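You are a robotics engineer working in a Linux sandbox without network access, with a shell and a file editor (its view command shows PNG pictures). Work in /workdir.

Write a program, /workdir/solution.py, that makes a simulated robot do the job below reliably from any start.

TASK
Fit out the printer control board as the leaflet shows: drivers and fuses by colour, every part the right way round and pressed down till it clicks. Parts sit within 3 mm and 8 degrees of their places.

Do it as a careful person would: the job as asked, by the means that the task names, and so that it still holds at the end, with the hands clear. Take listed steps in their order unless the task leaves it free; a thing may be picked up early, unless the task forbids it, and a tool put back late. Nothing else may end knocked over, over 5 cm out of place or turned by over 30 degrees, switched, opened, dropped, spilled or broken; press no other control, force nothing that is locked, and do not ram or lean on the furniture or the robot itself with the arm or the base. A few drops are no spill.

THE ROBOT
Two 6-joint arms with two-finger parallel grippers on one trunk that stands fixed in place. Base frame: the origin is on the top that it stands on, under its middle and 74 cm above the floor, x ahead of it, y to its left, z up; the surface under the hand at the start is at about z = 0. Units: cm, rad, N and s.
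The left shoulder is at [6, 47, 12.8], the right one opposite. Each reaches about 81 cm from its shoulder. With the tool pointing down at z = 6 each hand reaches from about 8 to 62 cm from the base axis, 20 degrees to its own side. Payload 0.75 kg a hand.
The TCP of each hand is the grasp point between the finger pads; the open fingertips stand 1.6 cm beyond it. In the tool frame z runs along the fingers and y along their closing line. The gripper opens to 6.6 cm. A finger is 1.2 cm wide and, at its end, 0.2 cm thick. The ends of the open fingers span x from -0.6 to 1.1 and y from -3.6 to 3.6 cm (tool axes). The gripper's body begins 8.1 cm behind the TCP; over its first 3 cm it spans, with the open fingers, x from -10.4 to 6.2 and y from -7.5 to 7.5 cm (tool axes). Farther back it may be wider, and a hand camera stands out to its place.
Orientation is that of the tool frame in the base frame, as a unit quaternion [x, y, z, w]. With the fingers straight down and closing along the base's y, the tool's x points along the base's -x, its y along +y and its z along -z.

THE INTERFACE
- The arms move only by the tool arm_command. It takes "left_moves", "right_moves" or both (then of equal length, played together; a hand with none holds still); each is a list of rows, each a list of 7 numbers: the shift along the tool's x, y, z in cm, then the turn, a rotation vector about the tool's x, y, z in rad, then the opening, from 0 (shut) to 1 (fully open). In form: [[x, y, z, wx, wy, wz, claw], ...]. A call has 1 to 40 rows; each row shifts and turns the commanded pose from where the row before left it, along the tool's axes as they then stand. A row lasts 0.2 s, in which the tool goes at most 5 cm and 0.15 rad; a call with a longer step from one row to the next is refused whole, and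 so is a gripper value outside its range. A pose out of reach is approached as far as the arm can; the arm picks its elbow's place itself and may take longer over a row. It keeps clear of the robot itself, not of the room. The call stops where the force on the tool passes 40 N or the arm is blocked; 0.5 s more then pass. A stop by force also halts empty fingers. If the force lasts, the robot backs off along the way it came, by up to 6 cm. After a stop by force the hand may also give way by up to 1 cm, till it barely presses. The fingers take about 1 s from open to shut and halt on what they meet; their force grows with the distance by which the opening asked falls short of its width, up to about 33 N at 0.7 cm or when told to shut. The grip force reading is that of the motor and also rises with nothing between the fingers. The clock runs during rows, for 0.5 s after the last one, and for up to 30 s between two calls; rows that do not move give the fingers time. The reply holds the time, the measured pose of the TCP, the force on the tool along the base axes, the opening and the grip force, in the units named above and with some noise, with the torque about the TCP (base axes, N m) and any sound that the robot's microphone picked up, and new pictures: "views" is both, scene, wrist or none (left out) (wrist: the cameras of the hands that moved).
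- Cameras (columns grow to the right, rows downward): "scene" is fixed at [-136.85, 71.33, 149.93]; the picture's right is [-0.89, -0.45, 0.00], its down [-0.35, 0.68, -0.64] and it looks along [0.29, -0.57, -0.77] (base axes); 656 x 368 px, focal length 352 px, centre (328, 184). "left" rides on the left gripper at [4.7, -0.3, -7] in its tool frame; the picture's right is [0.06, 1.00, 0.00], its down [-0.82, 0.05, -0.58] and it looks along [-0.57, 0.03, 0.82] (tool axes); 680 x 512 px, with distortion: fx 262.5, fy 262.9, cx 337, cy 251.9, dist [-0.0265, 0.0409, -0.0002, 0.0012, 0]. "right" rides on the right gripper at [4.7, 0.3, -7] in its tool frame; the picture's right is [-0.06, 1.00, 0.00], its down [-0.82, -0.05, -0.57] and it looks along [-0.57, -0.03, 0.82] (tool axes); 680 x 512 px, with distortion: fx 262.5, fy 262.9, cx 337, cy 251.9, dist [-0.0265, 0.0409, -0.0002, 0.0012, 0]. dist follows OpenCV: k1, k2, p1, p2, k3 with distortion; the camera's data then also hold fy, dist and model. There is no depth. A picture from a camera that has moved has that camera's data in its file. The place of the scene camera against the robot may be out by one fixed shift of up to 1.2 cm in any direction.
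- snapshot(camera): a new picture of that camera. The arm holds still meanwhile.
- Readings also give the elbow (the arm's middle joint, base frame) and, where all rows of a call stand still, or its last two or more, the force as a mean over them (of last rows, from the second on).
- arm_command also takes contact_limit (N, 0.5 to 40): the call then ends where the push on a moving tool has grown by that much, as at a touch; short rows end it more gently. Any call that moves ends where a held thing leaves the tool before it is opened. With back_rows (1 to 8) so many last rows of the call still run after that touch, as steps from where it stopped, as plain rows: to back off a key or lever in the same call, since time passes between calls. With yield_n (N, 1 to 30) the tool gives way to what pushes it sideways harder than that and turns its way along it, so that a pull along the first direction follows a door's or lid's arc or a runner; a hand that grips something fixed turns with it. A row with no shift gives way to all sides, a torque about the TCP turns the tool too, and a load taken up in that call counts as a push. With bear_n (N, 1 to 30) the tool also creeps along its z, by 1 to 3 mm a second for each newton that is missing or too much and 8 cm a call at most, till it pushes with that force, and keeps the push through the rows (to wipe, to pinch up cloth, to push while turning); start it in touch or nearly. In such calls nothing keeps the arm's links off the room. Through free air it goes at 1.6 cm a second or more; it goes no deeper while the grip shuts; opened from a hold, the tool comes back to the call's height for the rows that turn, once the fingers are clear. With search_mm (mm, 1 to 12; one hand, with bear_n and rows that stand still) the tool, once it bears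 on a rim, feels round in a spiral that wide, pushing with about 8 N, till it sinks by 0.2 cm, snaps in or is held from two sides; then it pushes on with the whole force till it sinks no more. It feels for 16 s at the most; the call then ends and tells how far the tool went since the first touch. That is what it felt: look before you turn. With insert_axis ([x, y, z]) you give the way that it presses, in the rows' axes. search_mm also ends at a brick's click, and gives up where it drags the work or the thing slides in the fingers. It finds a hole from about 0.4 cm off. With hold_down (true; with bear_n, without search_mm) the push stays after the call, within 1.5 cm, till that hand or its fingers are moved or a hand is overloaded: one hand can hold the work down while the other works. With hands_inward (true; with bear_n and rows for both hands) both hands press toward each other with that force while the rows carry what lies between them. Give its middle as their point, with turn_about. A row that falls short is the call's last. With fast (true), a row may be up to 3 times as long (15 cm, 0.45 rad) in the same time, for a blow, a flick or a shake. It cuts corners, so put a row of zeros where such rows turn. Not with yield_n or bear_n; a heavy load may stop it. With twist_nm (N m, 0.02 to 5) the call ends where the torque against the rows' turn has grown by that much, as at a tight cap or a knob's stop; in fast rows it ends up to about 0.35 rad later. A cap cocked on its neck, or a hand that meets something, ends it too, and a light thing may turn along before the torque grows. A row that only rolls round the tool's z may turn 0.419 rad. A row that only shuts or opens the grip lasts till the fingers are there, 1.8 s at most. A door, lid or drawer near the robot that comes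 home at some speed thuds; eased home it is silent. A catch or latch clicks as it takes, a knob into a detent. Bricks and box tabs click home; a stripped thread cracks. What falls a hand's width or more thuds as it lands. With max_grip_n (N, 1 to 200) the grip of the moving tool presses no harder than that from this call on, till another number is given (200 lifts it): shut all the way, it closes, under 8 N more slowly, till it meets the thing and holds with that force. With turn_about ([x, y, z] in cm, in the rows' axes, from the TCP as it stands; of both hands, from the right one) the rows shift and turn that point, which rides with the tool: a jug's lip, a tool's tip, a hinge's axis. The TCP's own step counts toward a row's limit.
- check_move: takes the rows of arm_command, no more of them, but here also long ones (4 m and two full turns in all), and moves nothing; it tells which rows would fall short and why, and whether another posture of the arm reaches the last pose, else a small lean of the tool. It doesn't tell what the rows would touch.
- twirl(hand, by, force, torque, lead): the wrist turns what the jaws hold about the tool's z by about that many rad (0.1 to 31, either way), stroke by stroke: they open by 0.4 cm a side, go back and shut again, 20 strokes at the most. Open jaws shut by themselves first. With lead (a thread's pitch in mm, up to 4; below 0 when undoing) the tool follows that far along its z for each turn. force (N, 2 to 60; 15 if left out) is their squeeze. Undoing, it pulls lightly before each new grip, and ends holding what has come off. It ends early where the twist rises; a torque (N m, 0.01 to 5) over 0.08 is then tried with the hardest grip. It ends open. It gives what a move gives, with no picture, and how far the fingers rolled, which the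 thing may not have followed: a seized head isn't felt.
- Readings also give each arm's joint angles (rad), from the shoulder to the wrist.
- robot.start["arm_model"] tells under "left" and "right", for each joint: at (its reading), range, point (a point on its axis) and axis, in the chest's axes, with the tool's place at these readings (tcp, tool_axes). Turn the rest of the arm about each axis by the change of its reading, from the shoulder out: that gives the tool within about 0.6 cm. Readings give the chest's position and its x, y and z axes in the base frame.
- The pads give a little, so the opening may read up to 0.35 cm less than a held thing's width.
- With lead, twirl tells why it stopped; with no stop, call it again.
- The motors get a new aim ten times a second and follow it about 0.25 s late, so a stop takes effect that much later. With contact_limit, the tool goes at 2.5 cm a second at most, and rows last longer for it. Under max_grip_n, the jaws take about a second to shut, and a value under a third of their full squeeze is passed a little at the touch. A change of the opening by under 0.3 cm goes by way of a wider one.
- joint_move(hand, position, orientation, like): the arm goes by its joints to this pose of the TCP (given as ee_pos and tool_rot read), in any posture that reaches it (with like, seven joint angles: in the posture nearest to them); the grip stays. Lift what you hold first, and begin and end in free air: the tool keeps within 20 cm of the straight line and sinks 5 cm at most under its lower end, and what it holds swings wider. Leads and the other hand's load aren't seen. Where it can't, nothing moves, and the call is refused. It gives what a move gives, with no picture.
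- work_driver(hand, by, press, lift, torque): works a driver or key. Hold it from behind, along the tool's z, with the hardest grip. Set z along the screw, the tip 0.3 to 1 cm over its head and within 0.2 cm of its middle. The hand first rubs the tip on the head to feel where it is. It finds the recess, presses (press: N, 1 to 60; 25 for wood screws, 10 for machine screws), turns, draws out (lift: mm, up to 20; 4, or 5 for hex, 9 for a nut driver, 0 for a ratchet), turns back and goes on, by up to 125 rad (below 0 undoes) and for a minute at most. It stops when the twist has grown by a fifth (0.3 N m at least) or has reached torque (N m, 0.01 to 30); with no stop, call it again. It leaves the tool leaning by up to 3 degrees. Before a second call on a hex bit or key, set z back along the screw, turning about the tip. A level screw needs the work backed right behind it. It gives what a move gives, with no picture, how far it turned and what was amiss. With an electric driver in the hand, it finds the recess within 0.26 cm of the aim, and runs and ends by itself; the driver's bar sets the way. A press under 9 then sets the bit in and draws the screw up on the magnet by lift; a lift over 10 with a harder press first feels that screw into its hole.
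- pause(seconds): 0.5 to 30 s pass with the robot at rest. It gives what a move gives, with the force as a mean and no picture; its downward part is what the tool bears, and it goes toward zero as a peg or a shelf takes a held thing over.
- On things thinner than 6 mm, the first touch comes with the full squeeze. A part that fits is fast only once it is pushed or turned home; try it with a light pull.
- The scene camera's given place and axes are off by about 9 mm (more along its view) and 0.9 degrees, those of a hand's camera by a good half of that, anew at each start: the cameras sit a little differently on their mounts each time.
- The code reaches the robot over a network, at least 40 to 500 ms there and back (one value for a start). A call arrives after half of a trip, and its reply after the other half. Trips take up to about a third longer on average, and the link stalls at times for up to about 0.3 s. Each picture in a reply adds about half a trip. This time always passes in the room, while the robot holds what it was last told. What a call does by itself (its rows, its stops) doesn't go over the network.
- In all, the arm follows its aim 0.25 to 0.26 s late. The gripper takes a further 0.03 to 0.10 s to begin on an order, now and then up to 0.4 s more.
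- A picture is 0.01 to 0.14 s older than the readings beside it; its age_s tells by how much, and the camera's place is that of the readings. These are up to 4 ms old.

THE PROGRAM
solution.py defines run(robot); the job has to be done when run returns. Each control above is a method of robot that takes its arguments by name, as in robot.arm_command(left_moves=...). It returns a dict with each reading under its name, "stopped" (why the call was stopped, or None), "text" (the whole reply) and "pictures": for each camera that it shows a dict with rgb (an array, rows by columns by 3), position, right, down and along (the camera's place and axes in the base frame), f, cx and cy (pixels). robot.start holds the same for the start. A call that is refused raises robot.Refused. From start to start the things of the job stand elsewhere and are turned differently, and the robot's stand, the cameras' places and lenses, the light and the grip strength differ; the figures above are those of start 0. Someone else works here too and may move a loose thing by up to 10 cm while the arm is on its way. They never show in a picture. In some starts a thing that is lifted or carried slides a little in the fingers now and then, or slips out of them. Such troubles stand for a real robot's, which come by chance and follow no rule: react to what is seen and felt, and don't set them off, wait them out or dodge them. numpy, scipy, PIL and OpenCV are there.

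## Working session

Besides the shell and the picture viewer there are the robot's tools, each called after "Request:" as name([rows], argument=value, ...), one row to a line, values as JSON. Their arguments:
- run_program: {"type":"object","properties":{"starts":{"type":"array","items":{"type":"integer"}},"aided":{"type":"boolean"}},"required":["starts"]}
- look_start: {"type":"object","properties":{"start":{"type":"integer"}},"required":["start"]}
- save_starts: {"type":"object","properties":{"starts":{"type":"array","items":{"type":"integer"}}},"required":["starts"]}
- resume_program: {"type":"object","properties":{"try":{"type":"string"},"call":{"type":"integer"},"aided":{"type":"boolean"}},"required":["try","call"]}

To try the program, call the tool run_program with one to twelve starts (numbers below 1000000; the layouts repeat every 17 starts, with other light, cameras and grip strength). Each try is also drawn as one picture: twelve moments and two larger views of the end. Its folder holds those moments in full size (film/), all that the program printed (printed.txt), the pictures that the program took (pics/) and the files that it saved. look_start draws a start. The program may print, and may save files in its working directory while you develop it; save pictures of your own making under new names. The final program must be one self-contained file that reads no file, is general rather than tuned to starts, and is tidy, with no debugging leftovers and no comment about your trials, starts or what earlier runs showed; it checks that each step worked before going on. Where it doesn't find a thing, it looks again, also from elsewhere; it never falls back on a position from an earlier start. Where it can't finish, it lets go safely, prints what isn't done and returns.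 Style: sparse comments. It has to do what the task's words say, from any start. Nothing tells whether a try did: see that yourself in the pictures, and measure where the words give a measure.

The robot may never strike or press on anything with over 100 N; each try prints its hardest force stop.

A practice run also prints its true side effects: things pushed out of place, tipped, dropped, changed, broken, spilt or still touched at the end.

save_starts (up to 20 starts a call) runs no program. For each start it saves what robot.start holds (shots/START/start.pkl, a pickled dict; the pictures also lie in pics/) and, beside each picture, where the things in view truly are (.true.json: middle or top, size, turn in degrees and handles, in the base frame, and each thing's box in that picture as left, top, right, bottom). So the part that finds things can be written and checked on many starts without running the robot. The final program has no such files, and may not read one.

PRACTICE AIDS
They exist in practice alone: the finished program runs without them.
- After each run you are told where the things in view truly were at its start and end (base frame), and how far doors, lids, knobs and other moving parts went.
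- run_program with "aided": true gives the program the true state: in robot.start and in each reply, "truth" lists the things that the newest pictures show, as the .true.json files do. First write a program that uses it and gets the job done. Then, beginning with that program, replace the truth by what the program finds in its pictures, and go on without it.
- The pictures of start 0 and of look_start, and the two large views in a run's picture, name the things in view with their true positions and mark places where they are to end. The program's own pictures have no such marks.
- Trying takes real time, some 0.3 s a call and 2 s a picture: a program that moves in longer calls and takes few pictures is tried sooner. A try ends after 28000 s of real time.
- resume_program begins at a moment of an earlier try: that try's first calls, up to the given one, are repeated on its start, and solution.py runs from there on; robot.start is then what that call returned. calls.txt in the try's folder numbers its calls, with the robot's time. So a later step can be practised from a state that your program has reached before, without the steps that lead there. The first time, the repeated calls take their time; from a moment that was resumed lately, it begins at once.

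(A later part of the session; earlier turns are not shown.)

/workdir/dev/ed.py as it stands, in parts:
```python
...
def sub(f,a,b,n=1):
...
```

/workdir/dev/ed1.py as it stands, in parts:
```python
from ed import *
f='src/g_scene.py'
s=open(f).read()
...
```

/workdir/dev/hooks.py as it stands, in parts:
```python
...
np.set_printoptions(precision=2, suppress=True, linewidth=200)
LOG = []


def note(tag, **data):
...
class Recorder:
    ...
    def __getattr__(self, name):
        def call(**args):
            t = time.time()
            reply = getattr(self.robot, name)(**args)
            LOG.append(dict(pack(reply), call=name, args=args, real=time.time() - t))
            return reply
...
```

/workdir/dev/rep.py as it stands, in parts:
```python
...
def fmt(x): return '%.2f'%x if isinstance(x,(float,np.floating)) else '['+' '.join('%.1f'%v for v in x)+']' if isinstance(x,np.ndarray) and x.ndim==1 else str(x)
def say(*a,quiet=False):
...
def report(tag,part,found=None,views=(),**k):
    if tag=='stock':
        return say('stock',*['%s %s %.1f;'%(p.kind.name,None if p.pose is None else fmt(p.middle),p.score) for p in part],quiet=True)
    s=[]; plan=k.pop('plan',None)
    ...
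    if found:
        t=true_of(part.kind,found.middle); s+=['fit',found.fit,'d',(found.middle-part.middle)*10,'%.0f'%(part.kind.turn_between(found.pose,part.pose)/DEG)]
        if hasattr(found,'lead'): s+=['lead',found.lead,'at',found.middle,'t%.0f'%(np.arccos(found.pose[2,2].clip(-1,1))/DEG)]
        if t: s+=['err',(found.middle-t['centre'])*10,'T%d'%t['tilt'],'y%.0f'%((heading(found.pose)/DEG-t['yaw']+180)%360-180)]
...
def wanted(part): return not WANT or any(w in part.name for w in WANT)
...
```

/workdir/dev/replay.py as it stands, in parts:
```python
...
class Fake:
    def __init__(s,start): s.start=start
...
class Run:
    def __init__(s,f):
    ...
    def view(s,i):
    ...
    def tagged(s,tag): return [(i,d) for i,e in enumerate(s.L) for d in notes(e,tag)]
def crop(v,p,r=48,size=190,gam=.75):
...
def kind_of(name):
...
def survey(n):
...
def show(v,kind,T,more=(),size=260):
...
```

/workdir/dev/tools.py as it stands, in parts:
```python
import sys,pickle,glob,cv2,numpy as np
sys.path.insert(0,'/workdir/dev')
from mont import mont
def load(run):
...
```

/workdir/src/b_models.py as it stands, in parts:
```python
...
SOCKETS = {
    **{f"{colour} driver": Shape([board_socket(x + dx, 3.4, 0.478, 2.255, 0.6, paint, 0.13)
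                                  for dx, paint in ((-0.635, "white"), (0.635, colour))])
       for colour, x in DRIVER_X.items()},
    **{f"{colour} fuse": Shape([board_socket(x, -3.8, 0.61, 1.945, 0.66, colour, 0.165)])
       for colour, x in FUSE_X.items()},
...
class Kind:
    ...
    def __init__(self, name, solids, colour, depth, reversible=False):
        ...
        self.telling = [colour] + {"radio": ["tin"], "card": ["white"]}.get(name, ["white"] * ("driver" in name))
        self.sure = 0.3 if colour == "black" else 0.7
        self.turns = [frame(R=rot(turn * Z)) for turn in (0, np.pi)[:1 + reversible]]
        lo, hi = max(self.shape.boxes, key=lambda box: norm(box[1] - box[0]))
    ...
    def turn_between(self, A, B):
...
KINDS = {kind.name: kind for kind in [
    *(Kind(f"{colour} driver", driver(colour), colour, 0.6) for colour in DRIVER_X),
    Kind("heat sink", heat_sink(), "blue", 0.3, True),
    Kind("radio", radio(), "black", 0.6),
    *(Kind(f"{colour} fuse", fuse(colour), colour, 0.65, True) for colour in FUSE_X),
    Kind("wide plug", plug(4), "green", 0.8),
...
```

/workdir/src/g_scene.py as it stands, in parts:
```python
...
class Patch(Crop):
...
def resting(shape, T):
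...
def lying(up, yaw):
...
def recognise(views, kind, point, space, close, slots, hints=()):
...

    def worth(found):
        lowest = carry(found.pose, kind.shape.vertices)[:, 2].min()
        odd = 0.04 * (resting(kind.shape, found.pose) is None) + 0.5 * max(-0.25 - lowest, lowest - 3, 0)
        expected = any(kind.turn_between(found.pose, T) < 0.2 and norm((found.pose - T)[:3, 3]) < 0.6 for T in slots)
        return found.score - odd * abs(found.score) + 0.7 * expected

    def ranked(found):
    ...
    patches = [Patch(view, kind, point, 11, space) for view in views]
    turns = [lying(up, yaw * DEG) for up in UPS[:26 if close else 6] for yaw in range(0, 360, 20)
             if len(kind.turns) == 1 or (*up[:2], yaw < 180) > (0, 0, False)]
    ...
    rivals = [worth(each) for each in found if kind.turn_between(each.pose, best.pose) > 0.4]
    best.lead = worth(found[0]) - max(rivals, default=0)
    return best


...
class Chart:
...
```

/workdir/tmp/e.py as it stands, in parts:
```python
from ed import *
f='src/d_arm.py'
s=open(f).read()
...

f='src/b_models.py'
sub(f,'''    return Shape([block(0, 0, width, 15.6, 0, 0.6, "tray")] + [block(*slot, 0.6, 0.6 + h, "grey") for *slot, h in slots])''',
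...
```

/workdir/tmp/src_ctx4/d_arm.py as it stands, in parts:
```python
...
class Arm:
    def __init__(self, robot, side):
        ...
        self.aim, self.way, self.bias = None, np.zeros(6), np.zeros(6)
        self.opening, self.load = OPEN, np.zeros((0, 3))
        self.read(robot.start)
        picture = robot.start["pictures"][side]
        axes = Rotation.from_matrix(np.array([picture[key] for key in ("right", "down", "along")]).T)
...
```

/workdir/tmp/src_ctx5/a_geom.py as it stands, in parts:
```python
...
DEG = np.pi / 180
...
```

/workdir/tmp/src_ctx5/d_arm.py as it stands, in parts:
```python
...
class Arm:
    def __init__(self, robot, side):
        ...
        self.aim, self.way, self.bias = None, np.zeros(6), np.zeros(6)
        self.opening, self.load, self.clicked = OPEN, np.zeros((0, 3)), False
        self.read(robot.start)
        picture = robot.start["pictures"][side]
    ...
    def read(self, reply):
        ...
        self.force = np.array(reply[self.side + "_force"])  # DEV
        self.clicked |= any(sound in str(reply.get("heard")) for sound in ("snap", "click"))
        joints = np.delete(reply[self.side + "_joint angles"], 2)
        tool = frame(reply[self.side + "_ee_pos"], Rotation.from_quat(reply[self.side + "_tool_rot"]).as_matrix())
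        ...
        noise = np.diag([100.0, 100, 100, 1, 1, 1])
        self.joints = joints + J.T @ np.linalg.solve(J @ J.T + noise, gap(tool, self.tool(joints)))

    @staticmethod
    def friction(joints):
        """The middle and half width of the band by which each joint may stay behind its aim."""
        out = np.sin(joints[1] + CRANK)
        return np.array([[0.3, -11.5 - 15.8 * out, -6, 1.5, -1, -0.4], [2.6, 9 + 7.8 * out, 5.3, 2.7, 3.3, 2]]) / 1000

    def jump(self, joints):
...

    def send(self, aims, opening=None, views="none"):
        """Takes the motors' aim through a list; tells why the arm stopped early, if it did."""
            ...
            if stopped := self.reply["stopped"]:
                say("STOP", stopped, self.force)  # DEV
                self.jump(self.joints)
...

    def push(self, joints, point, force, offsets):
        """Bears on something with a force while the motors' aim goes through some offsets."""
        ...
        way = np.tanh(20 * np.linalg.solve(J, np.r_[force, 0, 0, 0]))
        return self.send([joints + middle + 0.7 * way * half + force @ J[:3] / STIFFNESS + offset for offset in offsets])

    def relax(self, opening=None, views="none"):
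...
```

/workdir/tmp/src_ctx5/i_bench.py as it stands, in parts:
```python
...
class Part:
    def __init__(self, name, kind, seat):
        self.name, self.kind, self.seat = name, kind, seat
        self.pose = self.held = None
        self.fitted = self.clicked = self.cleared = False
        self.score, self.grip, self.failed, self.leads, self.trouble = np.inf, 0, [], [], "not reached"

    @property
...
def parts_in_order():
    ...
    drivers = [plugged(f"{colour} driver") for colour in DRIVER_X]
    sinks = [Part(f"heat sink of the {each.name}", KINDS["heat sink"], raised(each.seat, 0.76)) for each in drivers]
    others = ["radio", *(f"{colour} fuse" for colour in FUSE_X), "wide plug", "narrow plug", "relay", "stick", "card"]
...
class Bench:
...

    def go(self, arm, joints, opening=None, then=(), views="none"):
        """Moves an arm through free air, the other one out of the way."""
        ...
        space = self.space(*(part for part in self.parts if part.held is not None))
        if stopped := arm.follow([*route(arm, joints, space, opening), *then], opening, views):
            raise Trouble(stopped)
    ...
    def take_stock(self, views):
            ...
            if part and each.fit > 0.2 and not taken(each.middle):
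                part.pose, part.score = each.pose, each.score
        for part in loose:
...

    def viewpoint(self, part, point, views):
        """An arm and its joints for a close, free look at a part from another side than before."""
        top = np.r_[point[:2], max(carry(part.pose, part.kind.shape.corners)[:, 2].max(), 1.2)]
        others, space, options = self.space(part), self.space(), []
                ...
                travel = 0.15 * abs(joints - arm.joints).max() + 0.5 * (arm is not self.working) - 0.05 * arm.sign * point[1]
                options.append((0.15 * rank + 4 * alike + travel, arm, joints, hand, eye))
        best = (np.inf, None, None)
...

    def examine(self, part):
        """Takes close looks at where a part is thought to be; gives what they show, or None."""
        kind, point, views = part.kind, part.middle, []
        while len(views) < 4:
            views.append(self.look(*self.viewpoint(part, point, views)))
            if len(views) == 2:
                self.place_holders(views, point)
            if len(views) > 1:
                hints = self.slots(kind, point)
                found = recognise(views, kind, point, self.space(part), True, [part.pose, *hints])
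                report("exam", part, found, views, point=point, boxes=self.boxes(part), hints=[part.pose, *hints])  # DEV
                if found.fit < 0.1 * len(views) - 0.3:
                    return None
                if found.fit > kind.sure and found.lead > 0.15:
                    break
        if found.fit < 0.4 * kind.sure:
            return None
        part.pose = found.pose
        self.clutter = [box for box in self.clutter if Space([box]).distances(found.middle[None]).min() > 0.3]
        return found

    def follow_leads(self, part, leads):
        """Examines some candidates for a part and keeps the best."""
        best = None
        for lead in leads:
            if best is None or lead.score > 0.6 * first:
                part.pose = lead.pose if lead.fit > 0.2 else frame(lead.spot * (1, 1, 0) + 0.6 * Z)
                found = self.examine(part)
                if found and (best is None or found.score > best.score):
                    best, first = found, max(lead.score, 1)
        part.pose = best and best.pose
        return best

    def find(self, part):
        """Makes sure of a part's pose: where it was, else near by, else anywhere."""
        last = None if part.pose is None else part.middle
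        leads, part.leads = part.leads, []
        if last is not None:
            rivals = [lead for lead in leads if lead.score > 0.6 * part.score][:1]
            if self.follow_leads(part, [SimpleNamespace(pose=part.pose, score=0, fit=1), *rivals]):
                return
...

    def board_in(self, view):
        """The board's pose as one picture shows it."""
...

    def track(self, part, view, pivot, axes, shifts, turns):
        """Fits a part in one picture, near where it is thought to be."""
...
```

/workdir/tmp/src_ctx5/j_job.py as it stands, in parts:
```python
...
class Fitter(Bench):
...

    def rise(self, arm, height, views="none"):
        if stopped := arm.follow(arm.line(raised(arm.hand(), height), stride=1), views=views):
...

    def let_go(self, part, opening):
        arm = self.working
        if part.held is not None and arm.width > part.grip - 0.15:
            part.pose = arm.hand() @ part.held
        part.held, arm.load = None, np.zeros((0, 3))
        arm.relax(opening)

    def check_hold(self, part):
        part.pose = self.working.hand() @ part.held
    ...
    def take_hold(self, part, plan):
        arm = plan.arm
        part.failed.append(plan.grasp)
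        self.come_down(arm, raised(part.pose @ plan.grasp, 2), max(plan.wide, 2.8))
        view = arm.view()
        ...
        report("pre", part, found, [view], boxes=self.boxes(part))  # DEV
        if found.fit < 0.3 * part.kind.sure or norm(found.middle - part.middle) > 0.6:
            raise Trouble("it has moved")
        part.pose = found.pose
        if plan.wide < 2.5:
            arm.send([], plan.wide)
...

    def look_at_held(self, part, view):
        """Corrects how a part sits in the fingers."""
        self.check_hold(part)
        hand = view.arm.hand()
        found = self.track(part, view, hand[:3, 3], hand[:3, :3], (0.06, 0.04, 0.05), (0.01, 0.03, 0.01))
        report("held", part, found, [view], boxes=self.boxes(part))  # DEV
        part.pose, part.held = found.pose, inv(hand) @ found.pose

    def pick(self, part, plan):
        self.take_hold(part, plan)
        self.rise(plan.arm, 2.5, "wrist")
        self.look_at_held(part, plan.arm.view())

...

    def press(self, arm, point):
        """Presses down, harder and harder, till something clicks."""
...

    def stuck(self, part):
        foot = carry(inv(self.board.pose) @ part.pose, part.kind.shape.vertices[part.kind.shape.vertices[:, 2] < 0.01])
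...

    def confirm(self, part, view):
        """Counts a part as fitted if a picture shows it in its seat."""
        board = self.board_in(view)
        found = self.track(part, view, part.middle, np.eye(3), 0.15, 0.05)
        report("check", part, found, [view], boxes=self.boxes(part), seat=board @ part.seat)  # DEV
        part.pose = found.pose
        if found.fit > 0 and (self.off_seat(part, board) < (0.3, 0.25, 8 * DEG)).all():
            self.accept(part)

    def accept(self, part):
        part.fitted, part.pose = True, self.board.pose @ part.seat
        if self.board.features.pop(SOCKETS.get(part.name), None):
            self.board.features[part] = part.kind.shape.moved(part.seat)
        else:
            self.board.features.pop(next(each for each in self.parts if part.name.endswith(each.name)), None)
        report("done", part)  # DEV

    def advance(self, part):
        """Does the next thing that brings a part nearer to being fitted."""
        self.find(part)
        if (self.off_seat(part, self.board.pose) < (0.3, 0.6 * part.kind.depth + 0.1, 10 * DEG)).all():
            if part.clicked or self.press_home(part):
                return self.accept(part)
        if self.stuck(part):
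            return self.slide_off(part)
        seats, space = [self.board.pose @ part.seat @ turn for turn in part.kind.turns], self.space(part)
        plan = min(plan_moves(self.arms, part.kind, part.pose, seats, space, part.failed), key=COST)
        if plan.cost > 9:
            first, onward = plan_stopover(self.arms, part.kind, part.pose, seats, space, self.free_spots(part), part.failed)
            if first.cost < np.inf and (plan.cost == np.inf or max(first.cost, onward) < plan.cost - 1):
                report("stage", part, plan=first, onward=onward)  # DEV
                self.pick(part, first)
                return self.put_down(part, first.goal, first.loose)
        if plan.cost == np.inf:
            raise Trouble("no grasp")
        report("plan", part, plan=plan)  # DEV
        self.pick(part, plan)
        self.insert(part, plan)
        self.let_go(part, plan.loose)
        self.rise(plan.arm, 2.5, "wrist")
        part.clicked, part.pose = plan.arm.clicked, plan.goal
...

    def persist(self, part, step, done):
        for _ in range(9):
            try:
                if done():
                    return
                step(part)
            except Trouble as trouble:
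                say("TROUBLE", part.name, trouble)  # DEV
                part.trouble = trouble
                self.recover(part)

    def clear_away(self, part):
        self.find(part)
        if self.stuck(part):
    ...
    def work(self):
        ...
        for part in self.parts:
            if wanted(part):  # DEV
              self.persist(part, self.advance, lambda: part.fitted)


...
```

```bash
cd /workdir; cp -r src tmp/src_ctx6; cat > tmp/e1.py <<'E'
import sys; sys.path.insert(0,'/workdir/dev')
from ed import *
f='src/b_models.py'
sub(f,'''        self.sure = 0.3 if colour == "black" else 0.7
''','''        self.good_fit = {"black": 0.6, "green": 1.6}.get(colour, 1.0)
        self.marked_in_front = name.split()[-1] in ("plug", "stick", "card")
''')
f='src/d_arm.py'
sub(f,'''        self.opening, self.load, self.clicked = OPEN, np.zeros((0, 3)), False
''','''        self.opening, self.load = OPEN, np.zeros((0, 3))
        self.clicked, self.latches, self.pops = False, 0, []
''')
sub(f,'''        self.clicked |= any(sound in str(reply.get("heard")) for sound in ("snap", "click"))
''','')
sub(f,'''gap(tool, self.tool(joints)))

''','''gap(tool, self.tool(joints)))
        for sound in re.findall("snap|click|pop", str(reply.get("heard"))):
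            say("heard", sound, quiet=True)  # DEV
            self.clicked = sound != "pop"
            self.latches += 1 if self.clicked else -1
            self.pops += [] if self.clicked else [self.hand()[:3, 3]]

''')
sub(f,'''                say("STOP", stopped, self.force)  # DEV''','''                say("STOP", stopped[:90], self.force)  # DEV''')
f='src/g_scene.py'
sub(f,'''    def worth(found):
        lowest = carry(found.pose, kind.shape.vertices)[:, 2].min()
        odd = 0.04 * (resting(kind.shape, found.pose) is None) + 0.5 * max(-0.25 - lowest, lowest - 3, 0)
        expected = any(kind.turn_between(found.pose, T) < 0.2 and norm((found.pose - T)[:3, 3]) < 0.6 for T in slots)
        return found.score - odd * abs(found.score) + 0.7 * expected
''','''    def expected(found):
        return any(kind.turn_between(found.pose, T) < 0.25 and norm((found.pose - T)[:3, 3]) < 0.6 for T in slots)

    def worth(found):
        lowest = carry(found.pose, kind.shape.vertices)[:, 2].min()
        odd = 0.04 * (resting(kind.shape, found.pose) is None) + 0.5 * max(-0.25 - lowest, lowest - 3, 0)
        return found.score - odd * abs(found.score) + 0.7 * expected(found)
''')
sub(f,'''    turns = [lying(up, yaw * DEG) for up in UPS[:26 if close else 6] for yaw in range(0, 360, 20)''',
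'''    turns = [lying(up, yaw * DEG) for up in UPS[:26 if close else 18 if kind.name == "radio" else 6] for yaw in range(0, 360, 20)''')
sub(f,'''    best.lead = worth(found[0]) - max(rivals, default=0)
''','''    best.lead = worth(found[0]) - max(rivals, default=0)
    best.belief = min(best.fit / kind.good_fit, 1.5) + best.agreement + 0.5 * min(best.lead, 1) + 0.8 * expected(best)
''')
E
python3 tmp/e1.py; head -26 src/a_geom.py; grep -h -o "heard[^,]*" /dev/null; python3 - <<'E'
import pickle,collections
for s in (21,23,26,34):
    L=pickle.load(open(f'/workdir/runs/021_start{s}/slim.pkl','rb'))
    print(s,[(i,e['heard']) for i,e in enumerate(L) if e.get('heard')])
E
```

```text
"""Fits out the printer control board: finds each part, turns it upright, plugs it in and checks it."""
import contextlib
import functools
import itertools
import operator
from types import SimpleNamespace

import cv2
import numpy as np
from scipy.linalg import block_diag
from scipy.ndimage import map_coordinates
from scipy.optimize import least_squares
from scipy.sparse import diags
from scipy.sparse.csgraph import dijkstra
from scipy.spatial.transform import Rotation
from scipy.stats import siegelslopes

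# ---------------------------------------------------------------- geometry (cm, rad)

X, Y, Z = np.eye(3)
DEG = np.pi / 180
CORNERS = np.array(list(itertools.product((0, 1), repeat=3)), float)
norm = np.linalg.norm
note = say = lambda *a, **k: None  # DEV


21 [(34, 'snap'), (348, 'snap'), (497, 'snap'), (998, 'pop'), (1019, 'snap'), (1036, 'snap'), (1037, 'pop'), (1085, 'snap'), (1086, 'pop'), (1328, 'snap'), (1405, 'snap'), (1554, 'snap'), (1618, 'snap'), (1679, 'snap'), (2279, 'snap'), (2519, 'snap')]
23 [(40, 'snap'), (317, 'snap'), (896, 'pop'), (897, 'snap'), (919, 'pop'), (943, 'snap'), (969, 'snap'), (998, 'pop'), (1022, 'snap'), (1045, 'snap'), (1143, 'snap'), (1423, 'snap'), (1692, 'snap'), (1876, 'snap')]
26 [(48, 'snap'), (344, 'snap'), (345, 'pop'), (627, 'snap'), (906, 'snap'), (907, 'pop'), (934, 'snap'), (953, 'snap'), (955, 'pop'), (972, 'snap'), (988, 'pop'), (989, 'snap'), (1010, 'snap'), (1041, 'snap'), (1343, 'snap'), (1366, 'snap'), (1368, 'pop'), (1476, 'snap'), (1805, 'snap'), (2074, 'snap'), (2077, 'pop'), (2186, 'snap'), (2246, 'snap'), (2267, 'snap')]
34 [(91, 'snap'), (424, 'snap'), (573, 'snap'), (575, 'pop'), (601, 'snap'), (807, 'snap, pop'), (827, 'snap'), (828, 'pop'), (843, 'snap'), (860, 'snap'), (861, 'pop'), (878, 'snap'), (963, 'snap'), (994, 'snap'), (1037, 'snap'), (1159, 'pop'), (1362, 'snap'), (1510, 'snap'), (1673, 'snap'), (1675, 'pop'), (1678, 'snap'), (1754, 'snap')]
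```

```bash
cd /workdir; cat > tmp/e2.py <<'E'
import sys,re; sys.path.insert(0,'/workdir/dev')
from ed import *
def between(f,a,b,new):
    s=open(f).read(); i=s.index(a); j=s.index(b,i) if b else len(s); open(f,'w').write(s[:i]+new+s[j:])
sub('src/a_geom.py','import operator\n','import operator\nimport re\n')
f='src/d_arm.py'
sub(f,'def push(self, joints, point, force, offsets):','def push(self, joints, point, force, offsets=(0,), opening=None):')
sub(f,'''        return self.send([joints + middle + 0.7 * way * half + force @ J[:3] / STIFFNESS + offset for offset in offsets])
''','''        aim = joints + middle + 0.7 * way * half + force @ J[:3] / STIFFNESS
        stopped = self.send([aim + offset for offset in offsets], opening)
        self.bias = np.zeros(6)
        return stopped
''')
f='src/i_bench.py'
sub(f,'''    def __init__(self, name, kind, seat):
        self.name, self.kind, self.seat = name, kind, seat
''','''    def __init__(self, name, kind, seat, base=None):
        self.name, self.kind, self.seat, self.base = name, kind, seat, base
''')
sub(f,'''        self.score, self.grip, self.failed, self.leads, self.trouble = np.inf, 0, [], [], "not reached"
''','''        self.grip, self.searches, self.offers = 0, 0, 0
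        self.failed, self.leads, self.trouble = [], [], "not reached"
''')
sub(f,'raised(each.seat, 0.76))','raised(each.seat, 0.76), each)')
sub(f,'part.pose, part.score = each.pose, each.score','part.pose = each.pose')
sub(f,'''                options.append((0.15 * rank + 4 * alike + travel, arm, joints, hand, eye))''',
'''                from_behind = part.kind.marked_in_front * part.pose[:3, 1] @ (eye - point) / norm(eye - point)
                options.append((0.15 * rank + 4 * alike + travel + 1.5 * from_behind, arm, joints, hand, eye))''')
between(f,'    def examine(self, part):','    def board_in(self','''    def examine(self, part):
        """Takes close looks at where a part is thought to be, till they leave no doubt; gives what they show."""
        kind, views = part.kind, [self.look(*self.viewpoint(part, []))]
        while len(views) < 4:
            views.append(self.look(*self.viewpoint(part, views)))
            if len(views) == 2:
                self.place_holders(views, part.middle)
            for _ in range(2):
                point = part.middle
                found = recognise(views, kind, point, self.space(part), True, self.slots(kind, point), [part.pose])
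                report("exam", part, found, views, point=point, boxes=self.boxes(part), hints=[part.pose, *self.slots(kind, point)])  # DEV
                if found.belief < 0.6 * SURE:
                    return found
                part.pose = found.pose
                if norm((found.middle - point)[:2]) < 0.9:
                    break
            if found.belief > SURE and found.lead > 0.5:
                break
        return found

    def follow_leads(self, part, poses):
        """Examines some poses that a part may have, and keeps the best; less is asked after each vain search."""
        best = SimpleNamespace(belief=max(SURE - 0.2 * part.searches, 0.75 * SURE), pose=None)
        for part.pose in poses:
            best = max(best, self.examine(part), key=lambda found: found.belief)
            if best.belief > SURE:
                break
        part.pose = best.pose
        if best.pose is not None:
            self.clutter = [box for box in self.clutter if Space([box]).distances(part.middle[None]).min() > 0.3]
        return best.pose is not None

    def find(self, part):
        """Makes sure of a part's pose: where it was, else near by, else anywhere."""
        leads, part.leads = part.leads, []
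        if part.pose is not None:
            last = part.middle
            if self.follow_leads(part, [part.pose]):
                return
            nearest = sorted(self.lookouts, key=lambda at: norm(carry(at[0].hand(at[1]), 15 * Z - 2 * X) - last))[:4]
            views = [self.look(*at) for at in sorted(nearest, key=lambda at: at[0] is not self.working)]
            allowed = (norm(GRID - last[:2], axis=2) < 15) & ~footprint(self.clutter, 0)
            leads = sorted(leads + self.candidates(views, [part.kind], allowed), key=lambda lead: -lead.score)
        if not self.follow_leads(part, [lead.pose if lead.fit > 0.2 else frame(lead.spot - 0.7 * Z) for lead in leads[:4]]):
            part.searches += 1
            self.take_stock([self.look(*at) for at in self.lookouts])
            raise Trouble("not found")

''')
sub(f,'''    def viewpoint(self, part, point, views):
        """An arm and its joints for a close, free look at a part from another side than before."""
''','''    def viewpoint(self, part, views):
        """An arm and its joints for a close, free look at a part from another side than before."""
        point = part.middle
''')
between(f,'    def track(self',None,'''    def track(self, part, view, pivot, axes, shifts, turns, offsets=((0, 0, 0),)):
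        """Fits a part in one picture, near where it is thought to be."""
        patches, found = [Patch(view, part.kind, part.middle, 40, self.space(part))], []
        doubt = doubt_about(pivot, part.pose, axes, shifts, turns)
        for T in (frame(axes @ offset) @ part.pose for offset in offsets):
            found.append(adjust(patches, part.kind, adjust(patches, part.kind, T, doubt, soften=1.5).pose, doubt, T))
        return max(found, key=lambda each: each.score)
''')
f='src/j_job.py'
between(f,'PECKS =','    def rise(self','''# How far beside its seat a part is offered, try after try, along the camera's view.
OFFERS = (0, 0, 0, 0.2, -0.2)


class Fitter(Bench):
    def come_down(self, arm, hand, opening=None, views="wrist"):
        """Brings a hand to a pose, the last of the way straight from above."""
        above = arm.reach(raised(hand, 1), -0.02)
        self.go(arm, above, opening)
        arm.jump(above)
        if stopped := arm.follow(arm.line(hand, stride=0.5), views=views):
            raise Trouble(stopped)

''')
sub('src/i_bench.py','opening=None, then=(), views="none"','opening=None, views="none"')
sub('src/i_bench.py','arm.follow([*route(arm, joints, space, opening), *then], opening, views)','arm.follow(route(arm, joints, space, opening), opening, views)')
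sub(f,'''    def let_go(self, part, opening):
        arm = self.working
''','''    def let_go(self, part, opening):
        """Opens the fingers while the hand still bears down a little, so that it pulls on no latch."""
        arm = self.working
''')
sub(f,'''        arm.relax(opening)

    def check''','''        arm.push(arm.joints, arm.hand()[:3, 3], -2 * Z, opening=opening)

    def check''')
sub(f,'''        if found.fit < 0.3 * part.kind.sure or norm(found.middle - part.middle) > 0.6:
            raise Trouble("it has moved")
        part.pose = found.pose
''','''        if found.fit + found.agreement > 0.5 and norm(found.middle - part.middle) < 0.6:
            part.pose = found.pose
        elif part.trouble != "it has moved":
            raise Trouble("it has moved")
        part.failed.append(plan.grasp)
''')
sub(f,'''        arm = plan.arm
        part.failed.append(plan.grasp)
''','''        arm = plan.arm
''')
between(f,'    def look_at_held(self','    def pick(self','''    def look_at_held(self, part, view):
        """Corrects how a part sits in the fingers: by little, unless it has clearly slid."""
        self.check_hold(part)
        hand = view.arm.hand()
        found = self.track(part, view, hand[:3, 3], hand[:3, :3], (0.06, 0.03, 0.04), 0.003)
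        slid = self.track(part, view, hand[:3, 3], hand[:3, :3], (0.2, 0.03, 0.2), (0.003, 0.1, 0.003),
                          ((0.3, 0, 0), (-0.3, 0, 0), (0.2, 0, 0.5)))
        report("held", part, found, [view], boxes=self.boxes(part), gain=slid.fit - found.fit, by=gap(inv(hand) @ slid.pose, part.held)[[0, 2, 4]] * (10, 10, 57))  # DEV
        part.pose = (slid if slid.fit > found.fit + 0.5 else found).pose
        part.held = inv(hand) @ part.pose

''')
between(f,'    def press(self','    def stuck(self','''    def press(self, arm, point, way):
        """Presses down, harder and harder, till something clicks or stays stuck well short of the end of its way."""
        start = arm.hand()
        for force in (11, 17, 23, 29):
            before = arm.hand()[2, 3]
            joints = arm.reach(raised(start, before - start[2, 3]), -1)
            if arm.clicked or arm.push(joints, point, -force * Z, np.outer((6, -6, 0), SHAKE)):
                break
            *aside, sunk = (start - arm.hand())[:3, 3]
            say("press", force, sunk * 10, np.array(aside) * 10, arm.force, arm.clicked, quiet=True)  # DEV
            blocked = force > 20 and way - sunk > 0.4 and before - arm.hand()[2, 3] < 0.06
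            if blocked or norm(aside) > 0.35 or sunk > way + 0.4:
                break

    def insert(self, part, plan):
        arm, depth = plan.arm, part.kind.depth
        seat, goal = inv(self.board.pose) @ plan.goal, plan.goal

        def miss(height):
            return gap(frame(aside + height * Z) @ goal, arm.hand() @ part.held)[[0, 1, 2, 5]]

        for _ in range(3):
            self.come_down(arm, raised(goal, depth + 0.6) @ inv(part.held))
            view, arm.clicked = arm.view(), False
            self.look_at_held(part, view)
            goal = self.board_in(view) @ seat
            aside = OFFERS[part.offers % len(OFFERS)] * np.cross(arm.hand()[:3, 1], Z)
            part.offers += 1
            report("hover", part, goal=goal, board=gap(goal, plan.goal)[:3] * 10)  # DEV
            for _ in range(3):
                arm.guide(part.pose[:3, 3], np.minimum(miss(depth + 0.25), (1, 1, 0, 1)), (16, -13, 10, -7, 4, 0))
                report("poise", part, miss=miss(depth + 0.25) * (10, 10, 10, 57))  # DEV
                if norm(miss(0)[:2]) < 0.06 or -miss(0)[2] < depth - 0.1:
                    break
            if not arm.clicked:
                arm.guide(part.pose[:3, 3], miss(max(depth - 0.7, -0.1)), (-5, 5, -5, 5, -5, 4, 0))
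            report("down", part, miss=miss(0) * (10, 10, 10, 57))  # DEV
            if arm.clicked or -miss(0)[2] < max(depth - 0.08, 0.35):
                self.press(arm, goal[:3, 3], -miss(0)[2])
                report("pressed", part, miss=miss(0) * (10, 10, 10, 57), click=arm.clicked)  # DEV
                if arm.clicked or norm(miss(0)[:3]) < 0.25:
                    return
                self.rise(arm, depth + 1)
                break
            self.rise(arm, depth + 0.6)
        raise Trouble("it did not go in")

    def press_home(self, part):
        """Presses on a part that stands in its seat, with the shut fingers."""
        top, space = part.pose @ frame(part.kind.shape.hi[2] * Z), self.space(part)
        hands = [top @ frame(R=facing(yaw * DEG, lean * DEG)) for yaw in range(45, 360, 90) for lean in (0, -15, 15)]
        cost, arm, hand = min(((strain(arm, hand), arm, hand) for arm in self.arms for hand in hands
                               if space.room(hand, hand_balls(0)) > 0.1), key=lambda option: option[0], default=(np.inf, 0, 0))
        if cost == np.inf:
            raise Trouble("no room to press")
        self.come_down(arm, raised(hand, 0.6), 0, "none")
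        arm.clicked = False
        for height in (0.3, -0.15):
            arm.guide(hand[:3, 3], gap(raised(hand, height), arm.hand())[[0, 1, 2, 5]], (-8, 6, -4, 0))
        self.press(arm, hand[:3, 3], 0.3)
        part.clicked |= arm.clicked
        part.presses += 1
        report("home", part, click=arm.clicked, off=gap(arm.hand(), hand)[:3] * 10)  # DEV
        self.rise(arm, 2)

''')
sub('src/i_bench.py','''        self.grip, self.searches, self.offers = 0, 0, 0
''','''        self.grip = self.searches = self.offers = self.presses = 0
''')
between(f,'    def confirm(self','        if self.stuck(part):\n            return self.slide_off','''    def confirm(self, part, view):
        """Counts a part as fitted if a picture shows it in its seat."""
        board = self.board_in(view)
        part.pose = board @ inv(self.board.pose) @ part.pose
        found = self.track(part, view, part.pose[:3, 3], np.eye(3), (0.08, 0.08, 0.05), 0.04)
        report("check", part, found, [view], boxes=self.boxes(part), seat=board @ part.seat)  # DEV
        part.pose = found.pose
        if found.agreement > 0.6 and (self.off_seat(part, board) < (0.25, 0.2, 5 * DEG)).all():
            self.accept(part)

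    def accept(self, part):
        part.fitted, part.pose = True, self.board.pose @ part.seat
        self.board.features.pop(part.base or SOCKETS[part.name], None)
        if not part.base:
            self.board.features[part] = part.kind.shape.moved(part.seat)
        report("done", part)  # DEV

    def press_again(self):
        """Presses on the parts near which a latch was heard to open, till it has clicked again."""
        def unlatched():
            return sum(part.fitted and part.clicked for part in self.parts) - sum(arm.latches for arm in self.arms)

        for arm in self.arms:
            places, arm.pops = arm.pops, []
            for place in places:
                fitted = sorted((part for part in self.parts if part.fitted), key=lambda part: norm(part.middle - place))
                for part in [part for part in fitted if not any(each.base is part for each in fitted)][:3]:
                    for _ in range(2):
                        if unlatched() > 0:
                            say("AGAIN", part.name)  # DEV
                            self.press_home(part)
        self.working.latches += unlatched()

    def advance(self, part):
        """Does the next thing that brings a part nearer to being fitted."""
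        self.find(part)
        off = self.off_seat(part, self.board.pose)
        if (part.clicked or part.presses > 1) and (off < (0.3, 0.25, 7 * DEG)).all():
            return self.accept(part)
        if part.presses < 2 and (off < (0.35, 0.6 * part.kind.depth + 0.1, 12 * DEG)).all():
            return self.press_home(part)
        part.clicked, part.presses = False, 0
''')
between(f,'    def persist(self','    def clear_away','''    def persist(self, part, step, done):
        for _ in range(14):
            try:
                if done() or part.searches > 3:
                    return
                if give_up(part): return  # DEV
                step(part)
            except Trouble as trouble:
                say("TROUBLE", part.name, str(trouble)[:60])  # DEV
                part.trouble = str(trouble)
                self.recover(part)

''')
sub(f,'''            if wanted(part):  # DEV
              self.persist(part, self.advance, lambda: part.fitted)
''','''            if not wanted(part): continue  # DEV
            if not part.base or part.base.fitted:
                self.persist(part, self.advance, lambda: part.fitted)
                with contextlib.suppress(Trouble):
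                    self.press_again()
''')
f='dev/rep.py'
sub(f,"'%s %s %.1f;'%(p.kind.name,None if p.pose is None else fmt(p.middle),p.score)","'%s %s;'%(p.kind.name,None if p.pose is None else fmt(p.middle))")
sub(f,"s+=['fit',found.fit,","s+=['fit',found.fit,'a',found.agreement,")
sub(f,"s+=['lead',found.lead,","s+=['lead',found.lead,'B',found.belief,")
sub(f,"WANT=[]\n","""WANT=[]
TRIES={}
def give_up(part):
    TRIES[part]=TRIES.get(part,0)+1
    return TRIES[part]>7 or part.searches>1
""")
sub('dev/hooks.py','''            t = time.time()
''','''            t = time.time()
            if t - T0 > LIMIT: raise TimeoutError("watchdog")
''')
sub('dev/hooks.py','LOG = []\n','LOG = []\nT0, LIMIT = time.time(), 2400\n')
E
python3 tmp/e2.py; cat >> dev/ed.py <<'E'
def between(f,a,b,new):
    s=open(f).read(); i=s.index(a); j=s.index(b,i) if b else len(s); open(f,'w').write(s[:i]+new+s[j:])
E
cat > dev/t_survey.py <<'E'
from replay import *
import i_bench,time
from i_bench import *
np.set_printoptions(precision=1,suppress=True)
def bench(n):
    if n<18: arms,vs,place,T=survey(n)
    else:
        R=Run(sorted(glob.glob('/workdir/runs/0[2-9]*_start%d'%n))[-1].split('/')[-1]); vs=[R.view(i) for i in R.tagged('stock')[0][1]['views']]; arms=list(R.arms.values()); place=R.place; T=load('/workdir/data/layouts.pkl')[n%17]
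    b=Bench.__new__(Bench); b.arms=arms; b.board=Board(arms); b.board.place=place; b.parts=parts_in_order(); b.holders,b.leaflets,b.clutter,b.lookouts,b.working={},[],[],[],None
    return b,vs,T
if __name__=='__main__':
  for n in map(int,sys.argv[1].split(',')):
    b,vs,T=bench(n); t0=time.process_time(); b.take_stock(vs); out=''
    off=np.mean([b.holders[t['name'][0]=='f'][:3,3]-t['centre'] for t in T if t['name'] in('driver holder','fuse holder')],0)*(1,1,0)
    for p in b.parts:
        tr=[t for t in T if kind_of(t['name']) is p.kind]; near=lambda m:min([norm((m-off-t['centre'])[:2]) for t in tr],default=9)
        if p.pose is None or near(p.middle)>1.3:
            out+='\n  %s at %s truth %s T%s leads %s'%(p.name,None if p.pose is None else p.middle,[t['centre'] for t in tr][:1],[t['tilt'] for t in tr][:1],' '.join('%.1f/%.1f%s'%(l.score,l.fit,'*' if near(l.middle if l.fit>.2 else l.spot)<1.6 else '') for l in p.leads[:7]))
    print(n,'%.0fs'%(time.process_time()-t0),out,flush=True)
E
./py dev/t_survey.py 0,1,2,3,4,5,6,7,8,21,23 > tmp/a.txt 2>&1 & ./py dev/t_survey.py 9,10,11,12,13,14,15,16,17,26,34 > tmp/b.txt 2>&1; wait; cat tmp/a.txt tmp/b.txt
```

```text
Still running in the background as job /tmp/bash_jobs.1000/339d1072ab23 (pid 5941).
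```

```bash
cat /tmp/bash_jobs.1000/339d1072ab23/stdout /tmp/bash_jobs.1000/339d1072ab23/stderr
```

```text
0 62s 
  heat sink of the pink driver at None truth [[42.0, 3.3, 0.8]] T[0] leads -3.4/-1.1
  brown fuse at [30.6 34.1  1.1] truth [[11.3, -23.5, 0.5]] T[108] leads 2.2/0.7 1.7/0.8 1.5/0.7 1.2/0.5 0.2/0.1 -1.2/-1.0 -1.4/-0.7
1 50s 
  heat sink of the yellow driver at None truth [[39.1, 4.2, 0.8]] T[0] leads -3.2/-1.0
  heat sink of the pink driver at None truth [[39.1, 4.2, 0.8]] T[0] leads -3.2/-1.0
  brown fuse at [33.2 34.9  0.8] truth [[3.2, -19.5, 0.3]] T[90] leads 0.3/0.2 0.2/0.1 -2.2/-0.7
2 55s 
  red fuse at [34.  35.4  0.9] truth [[3.4, -16.3, 0.3]] T[90] leads 0.2/0.2
  narrow plug at [33.5 31.   0.5] truth [[8.2, -6.5, 1.2]] T[0] leads -0.0/-0.0 -0.5/-0.2 -1.1/-0.4 -1.3/-0.4 -1.3/-0.5 -1.4/-0.6 -1.5/-0.5
3 59s 
  radio at [20.3 31.3  3. ] truth [[43.2, -20.2, 0.8]] T[0] leads 3.5/0.8* 2.8/0.6 -0.9/-0.4 -0.9/-0.4 -1.6/-0.6 -1.8/-0.8 -2.0/-0.7
  brown fuse at [33.8 31.3  2.3] truth [] T[] leads 3.3/0.9 1.8/0.5 1.3/1.0 1.0/0.5 0.4/0.3 -1.0/-0.9 -1.3/-0.5
  wide plug at [13.8 -3.8  1.5] truth [[31.5, -5.2, 1.4]] T[14] leads -0.0/-0.1 -0.3/-0.1 -1.4/-0.3 -1.9/-0.4 -2.1/-0.5 -2.3/-0.4 -2.3/-0.7
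  narrow plug at [32.  -5.6  1.9] truth [[13.4, -3.9, 0.8]] T[90] leads 3.9/1.1 0.1/0.0 -0.1/-0.1 -0.1/-0.3 -1.0/-0.4 -1.0/-0.4 -1.2/-0.3
4 50s 
  blue fuse at None truth [[9.4, -11.8, 0.3]] T[90] leads -0.1/-0.0
5 51s 
6 62s 
7 62s 
8 61s 
  brown fuse at [35.5 34.4  0.7] truth [[27.2, -2.7, 1.7]] T[0] leads 1.2/0.3 0.0/0.0 -0.7/-0.4 -0.7/-0.3* -0.9/-0.9 -1.1/-1.4
21 53s 
  radio at [25.8 36.1  1. ] truth [[27.6, -17.1, 0.8]] T[0] leads 3.2/0.8* 2.4/0.6 1.9/0.4 -0.3/-0.1 -0.4/-0.1 -0.8/-0.2 -1.3/-0.5
23 60s 
  radio at [ 1.3 36.3  2.2] truth [[31.1, -20.9, 0.8]] T[42] leads 1.8/0.8 1.3/0.4* 0.7/0.2 0.2/0.0 0.0/0.0 -0.1/-0.1 -0.2/-0.1
9 63s 
10 63s 
  heat sink of the pink driver at None truth [[41.1, 6.5, 0.8]] T[0] leads -3.3/-0.9 -3.9/-1.3
11 57s 
12 57s 
13 60s 
  narrow plug at [33.3 31.   1. ] truth [[15.1, -5.2, 1.2]] T[0] leads 3.9/1.1* -0.7/-0.2 -1.2/-0.6 -1.4/-0.5 -1.5/-0.6 -1.6/-0.6 -1.7/-0.6
14 56s 
  red fuse at None truth [[16.2, -36.2, 0.3]] T[90] leads -1.1/-0.5 -1.2/-0.4
  narrow plug at [32.8 30.6  1.1] truth [[38.2, -24.1, 1.2]] T[0] leads 3.7/1.2* -0.7/-0.2 -1.2/-0.5 -1.3/-0.4 -1.4/-0.5 -1.5/-0.5 -1.5/-1.2
15 58s 
  brown fuse at [37.5 35.3  1.2] truth [[28.7, -13.4, 1.7]] T[0] leads 1.4/0.6* -0.9/-1.0 -1.4/-0.8
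16 59s 
17 59s 
  brown fuse at [31.  33.4  0.8] truth [[11.3, -23.5, 0.5]] T[108] leads 4.5/1.5* 2.3/1.0 2.0/0.8 1.7/0.7 1.7/0.5 1.6/0.7 -0.6/-0.4
26 59s 
34 58s 
  brown fuse at [31.1 33.8  0.9] truth [[11.3, -23.5, 0.5]] T[108] leads 4.3/1.6* 3.1/1.0 2.0/0.7 1.4/0.4 0.8/0.3 0.5/0.4 -0.2/-0.1
```

```bash
cd /workdir; cat > tmp/q.py <<'E'
from t_survey import *
ims=[]
for n,name in [(0,'heat sink'),(1,'heat sink'),(10,'heat sink'),(0,'brown fuse'),(1,'brown fuse'),(2,'red fuse'),(2,'narrow plug'),(4,'blue fuse'),(14,'red fuse'),(8,'brown fuse'),(3,'wide plug'),(3,'narrow plug'),(23,'radio')]:
    b,vs,T=bench(n); kind=KINDS[name]; c=Chart(vs,.6); b.holders=c.holders(); b.leaflets=c.leaflets()
    off=np.mean([b.holders[t['name'][0]=='f'][:3,3]-t['centre'] for t in T if t['name'] in('driver holder','fuse holder')],0)*(1,1,0)
    F=b.candidates(vs,[kind]) if name!='radio' else []
    for t in T:
        if kind_of(t['name']) is kind:
            p=t['centre']+off; near=[f for f in F if norm((f.spot-p)[:2])<2.5]
            if name=='heat sink' and any(f.fit>.2 for f in near): continue
            bv=best_views(vs,p,3); f=recognise(bv,kind,p,b.space(),False,[]) if bv else None
            print(n,name,p,len(bv),[('%.1f'%norm((f.spot-p)[:2]),'%.1f/%.1f'%(f.score,f.fit)) for f in near],f and '%.1f/%.1f a%.2f'%(f.score,f.fit,f.agreement),flush=True)
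            v=(bv or sorted(vs,key=lambda v:norm(v.project(carry(inv(v.camera),p))-(340,150))))[0]; v.cam=v.camera; ims.append(crop(v,p,60,220))
cv2.imwrite('tmp/m.png',np.vstack([np.hstack((ims+[0*ims[0]]*5)[k:k+5]) for k in range(0,len(ims),5)])[...,::-1])
E
time ./py tmp/q.py
```

```text
0 heat sink [8.5 5.9 0.8] 0 [] None
1 heat sink [ 11.3 -16.1   0.8] 1 [] 10.0/2.0 a0.97
1 heat sink [6.5 7.6 0.8] 0 [] None
10 heat sink [ 16.7 -36.    0.8] 3 [] 5.9/1.6 a0.99
0 brown fuse [ 11.3 -23.5   0.5] 0 [] None
1 brown fuse [  2.5 -19.6   0.3] 0 [] None
2 red fuse [  3.6 -16.    0.3] 0 [] None
2 narrow plug [ 8.4 -6.2  1.2] 0 [] None
4 blue fuse [  9.4 -12.1   0.3] 0 [] None
14 red fuse [ 16.1 -36.2   0.3] 3 [] 5.1/2.2 a0.97
8 brown fuse [28.3 -3.1  1.7] 3 [('0.1', '-0.7/-0.3')] 0.0/0.0 a0.56
3 wide plug [31.8 -5.4  1.4] 3 [('1.0', '5.4/0.7')] 5.3/1.0 a0.95
3 narrow plug [13.7 -4.1  0.8] 1 [('0.3', '8.1/1.7')] 9.3/2.0 a0.97
23 radio [ 31.1 -20.7   0.8] 3 [] 1.3/0.4 a0.97
real	0m45.377s
user	0m44.011s
sys	0m0.454s
```

View /workdir/tmp/m.png

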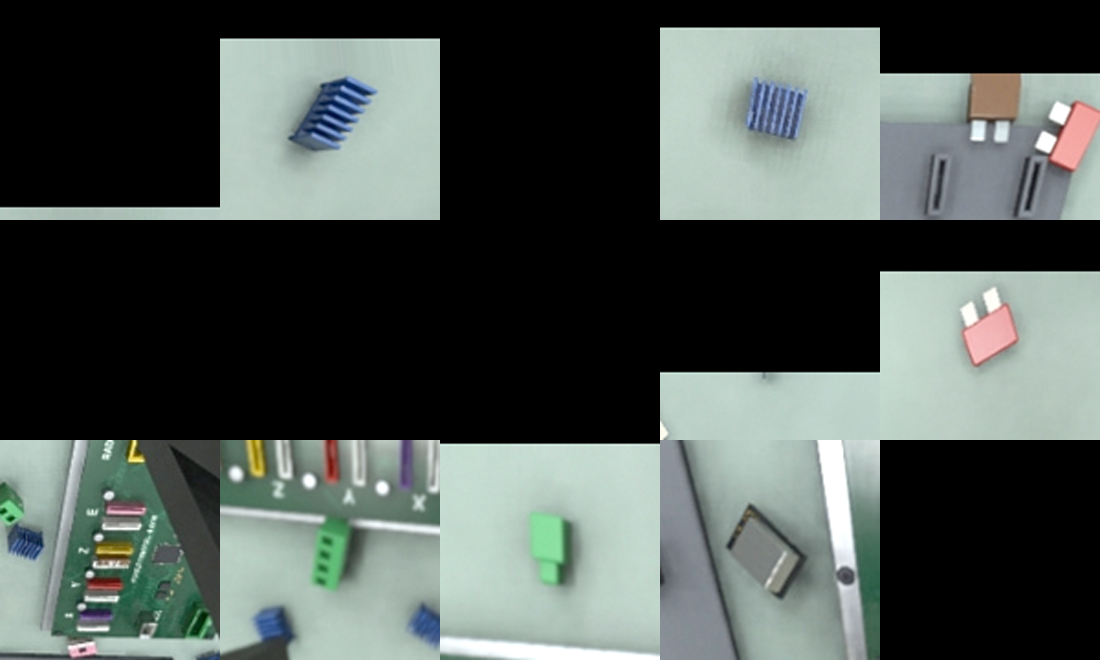

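```bash
cd /workdir; cat > tmp/q.py <<'E'
from t_survey import *
ims=[]
for n in (21,23):
    b,vs,T=bench(n); c=Chart(vs,.6); b.holders=c.holders(); b.leaflets=c.leaflets(); b.clutter=c.clutter(b.boxes()[1:])
    im=(sum(r*w[...,None]**2 for r,w in c.layers)/(sum(w**2 for r,w in c.layers)[...,None]+1e-9)).clip(0,255).astype(np.uint8); im=cv2.resize(im,None,fx=2,fy=2,interpolation=cv2.INTER_CUBIC)
    for bx in b.boxes()[1:]:
        m=cv2.resize(footprint([bx],0).astype(np.uint8),None,fx=2,fy=2,interpolation=0)
        if m.sum()>300 or any(bx is x for x in b.clutter): cv2.drawContours(im,cv2.findContours(m,0,1)[0],-1,(255,0,255),1)
    ims.append(im[::-1])
cv2.imwrite('tmp/m.png',np.hstack(ims)[...,::-1])
E
time ./py tmp/q.py
```

```text
real	0m3.521s
user	0m2.863s
sys	0m0.411s
```

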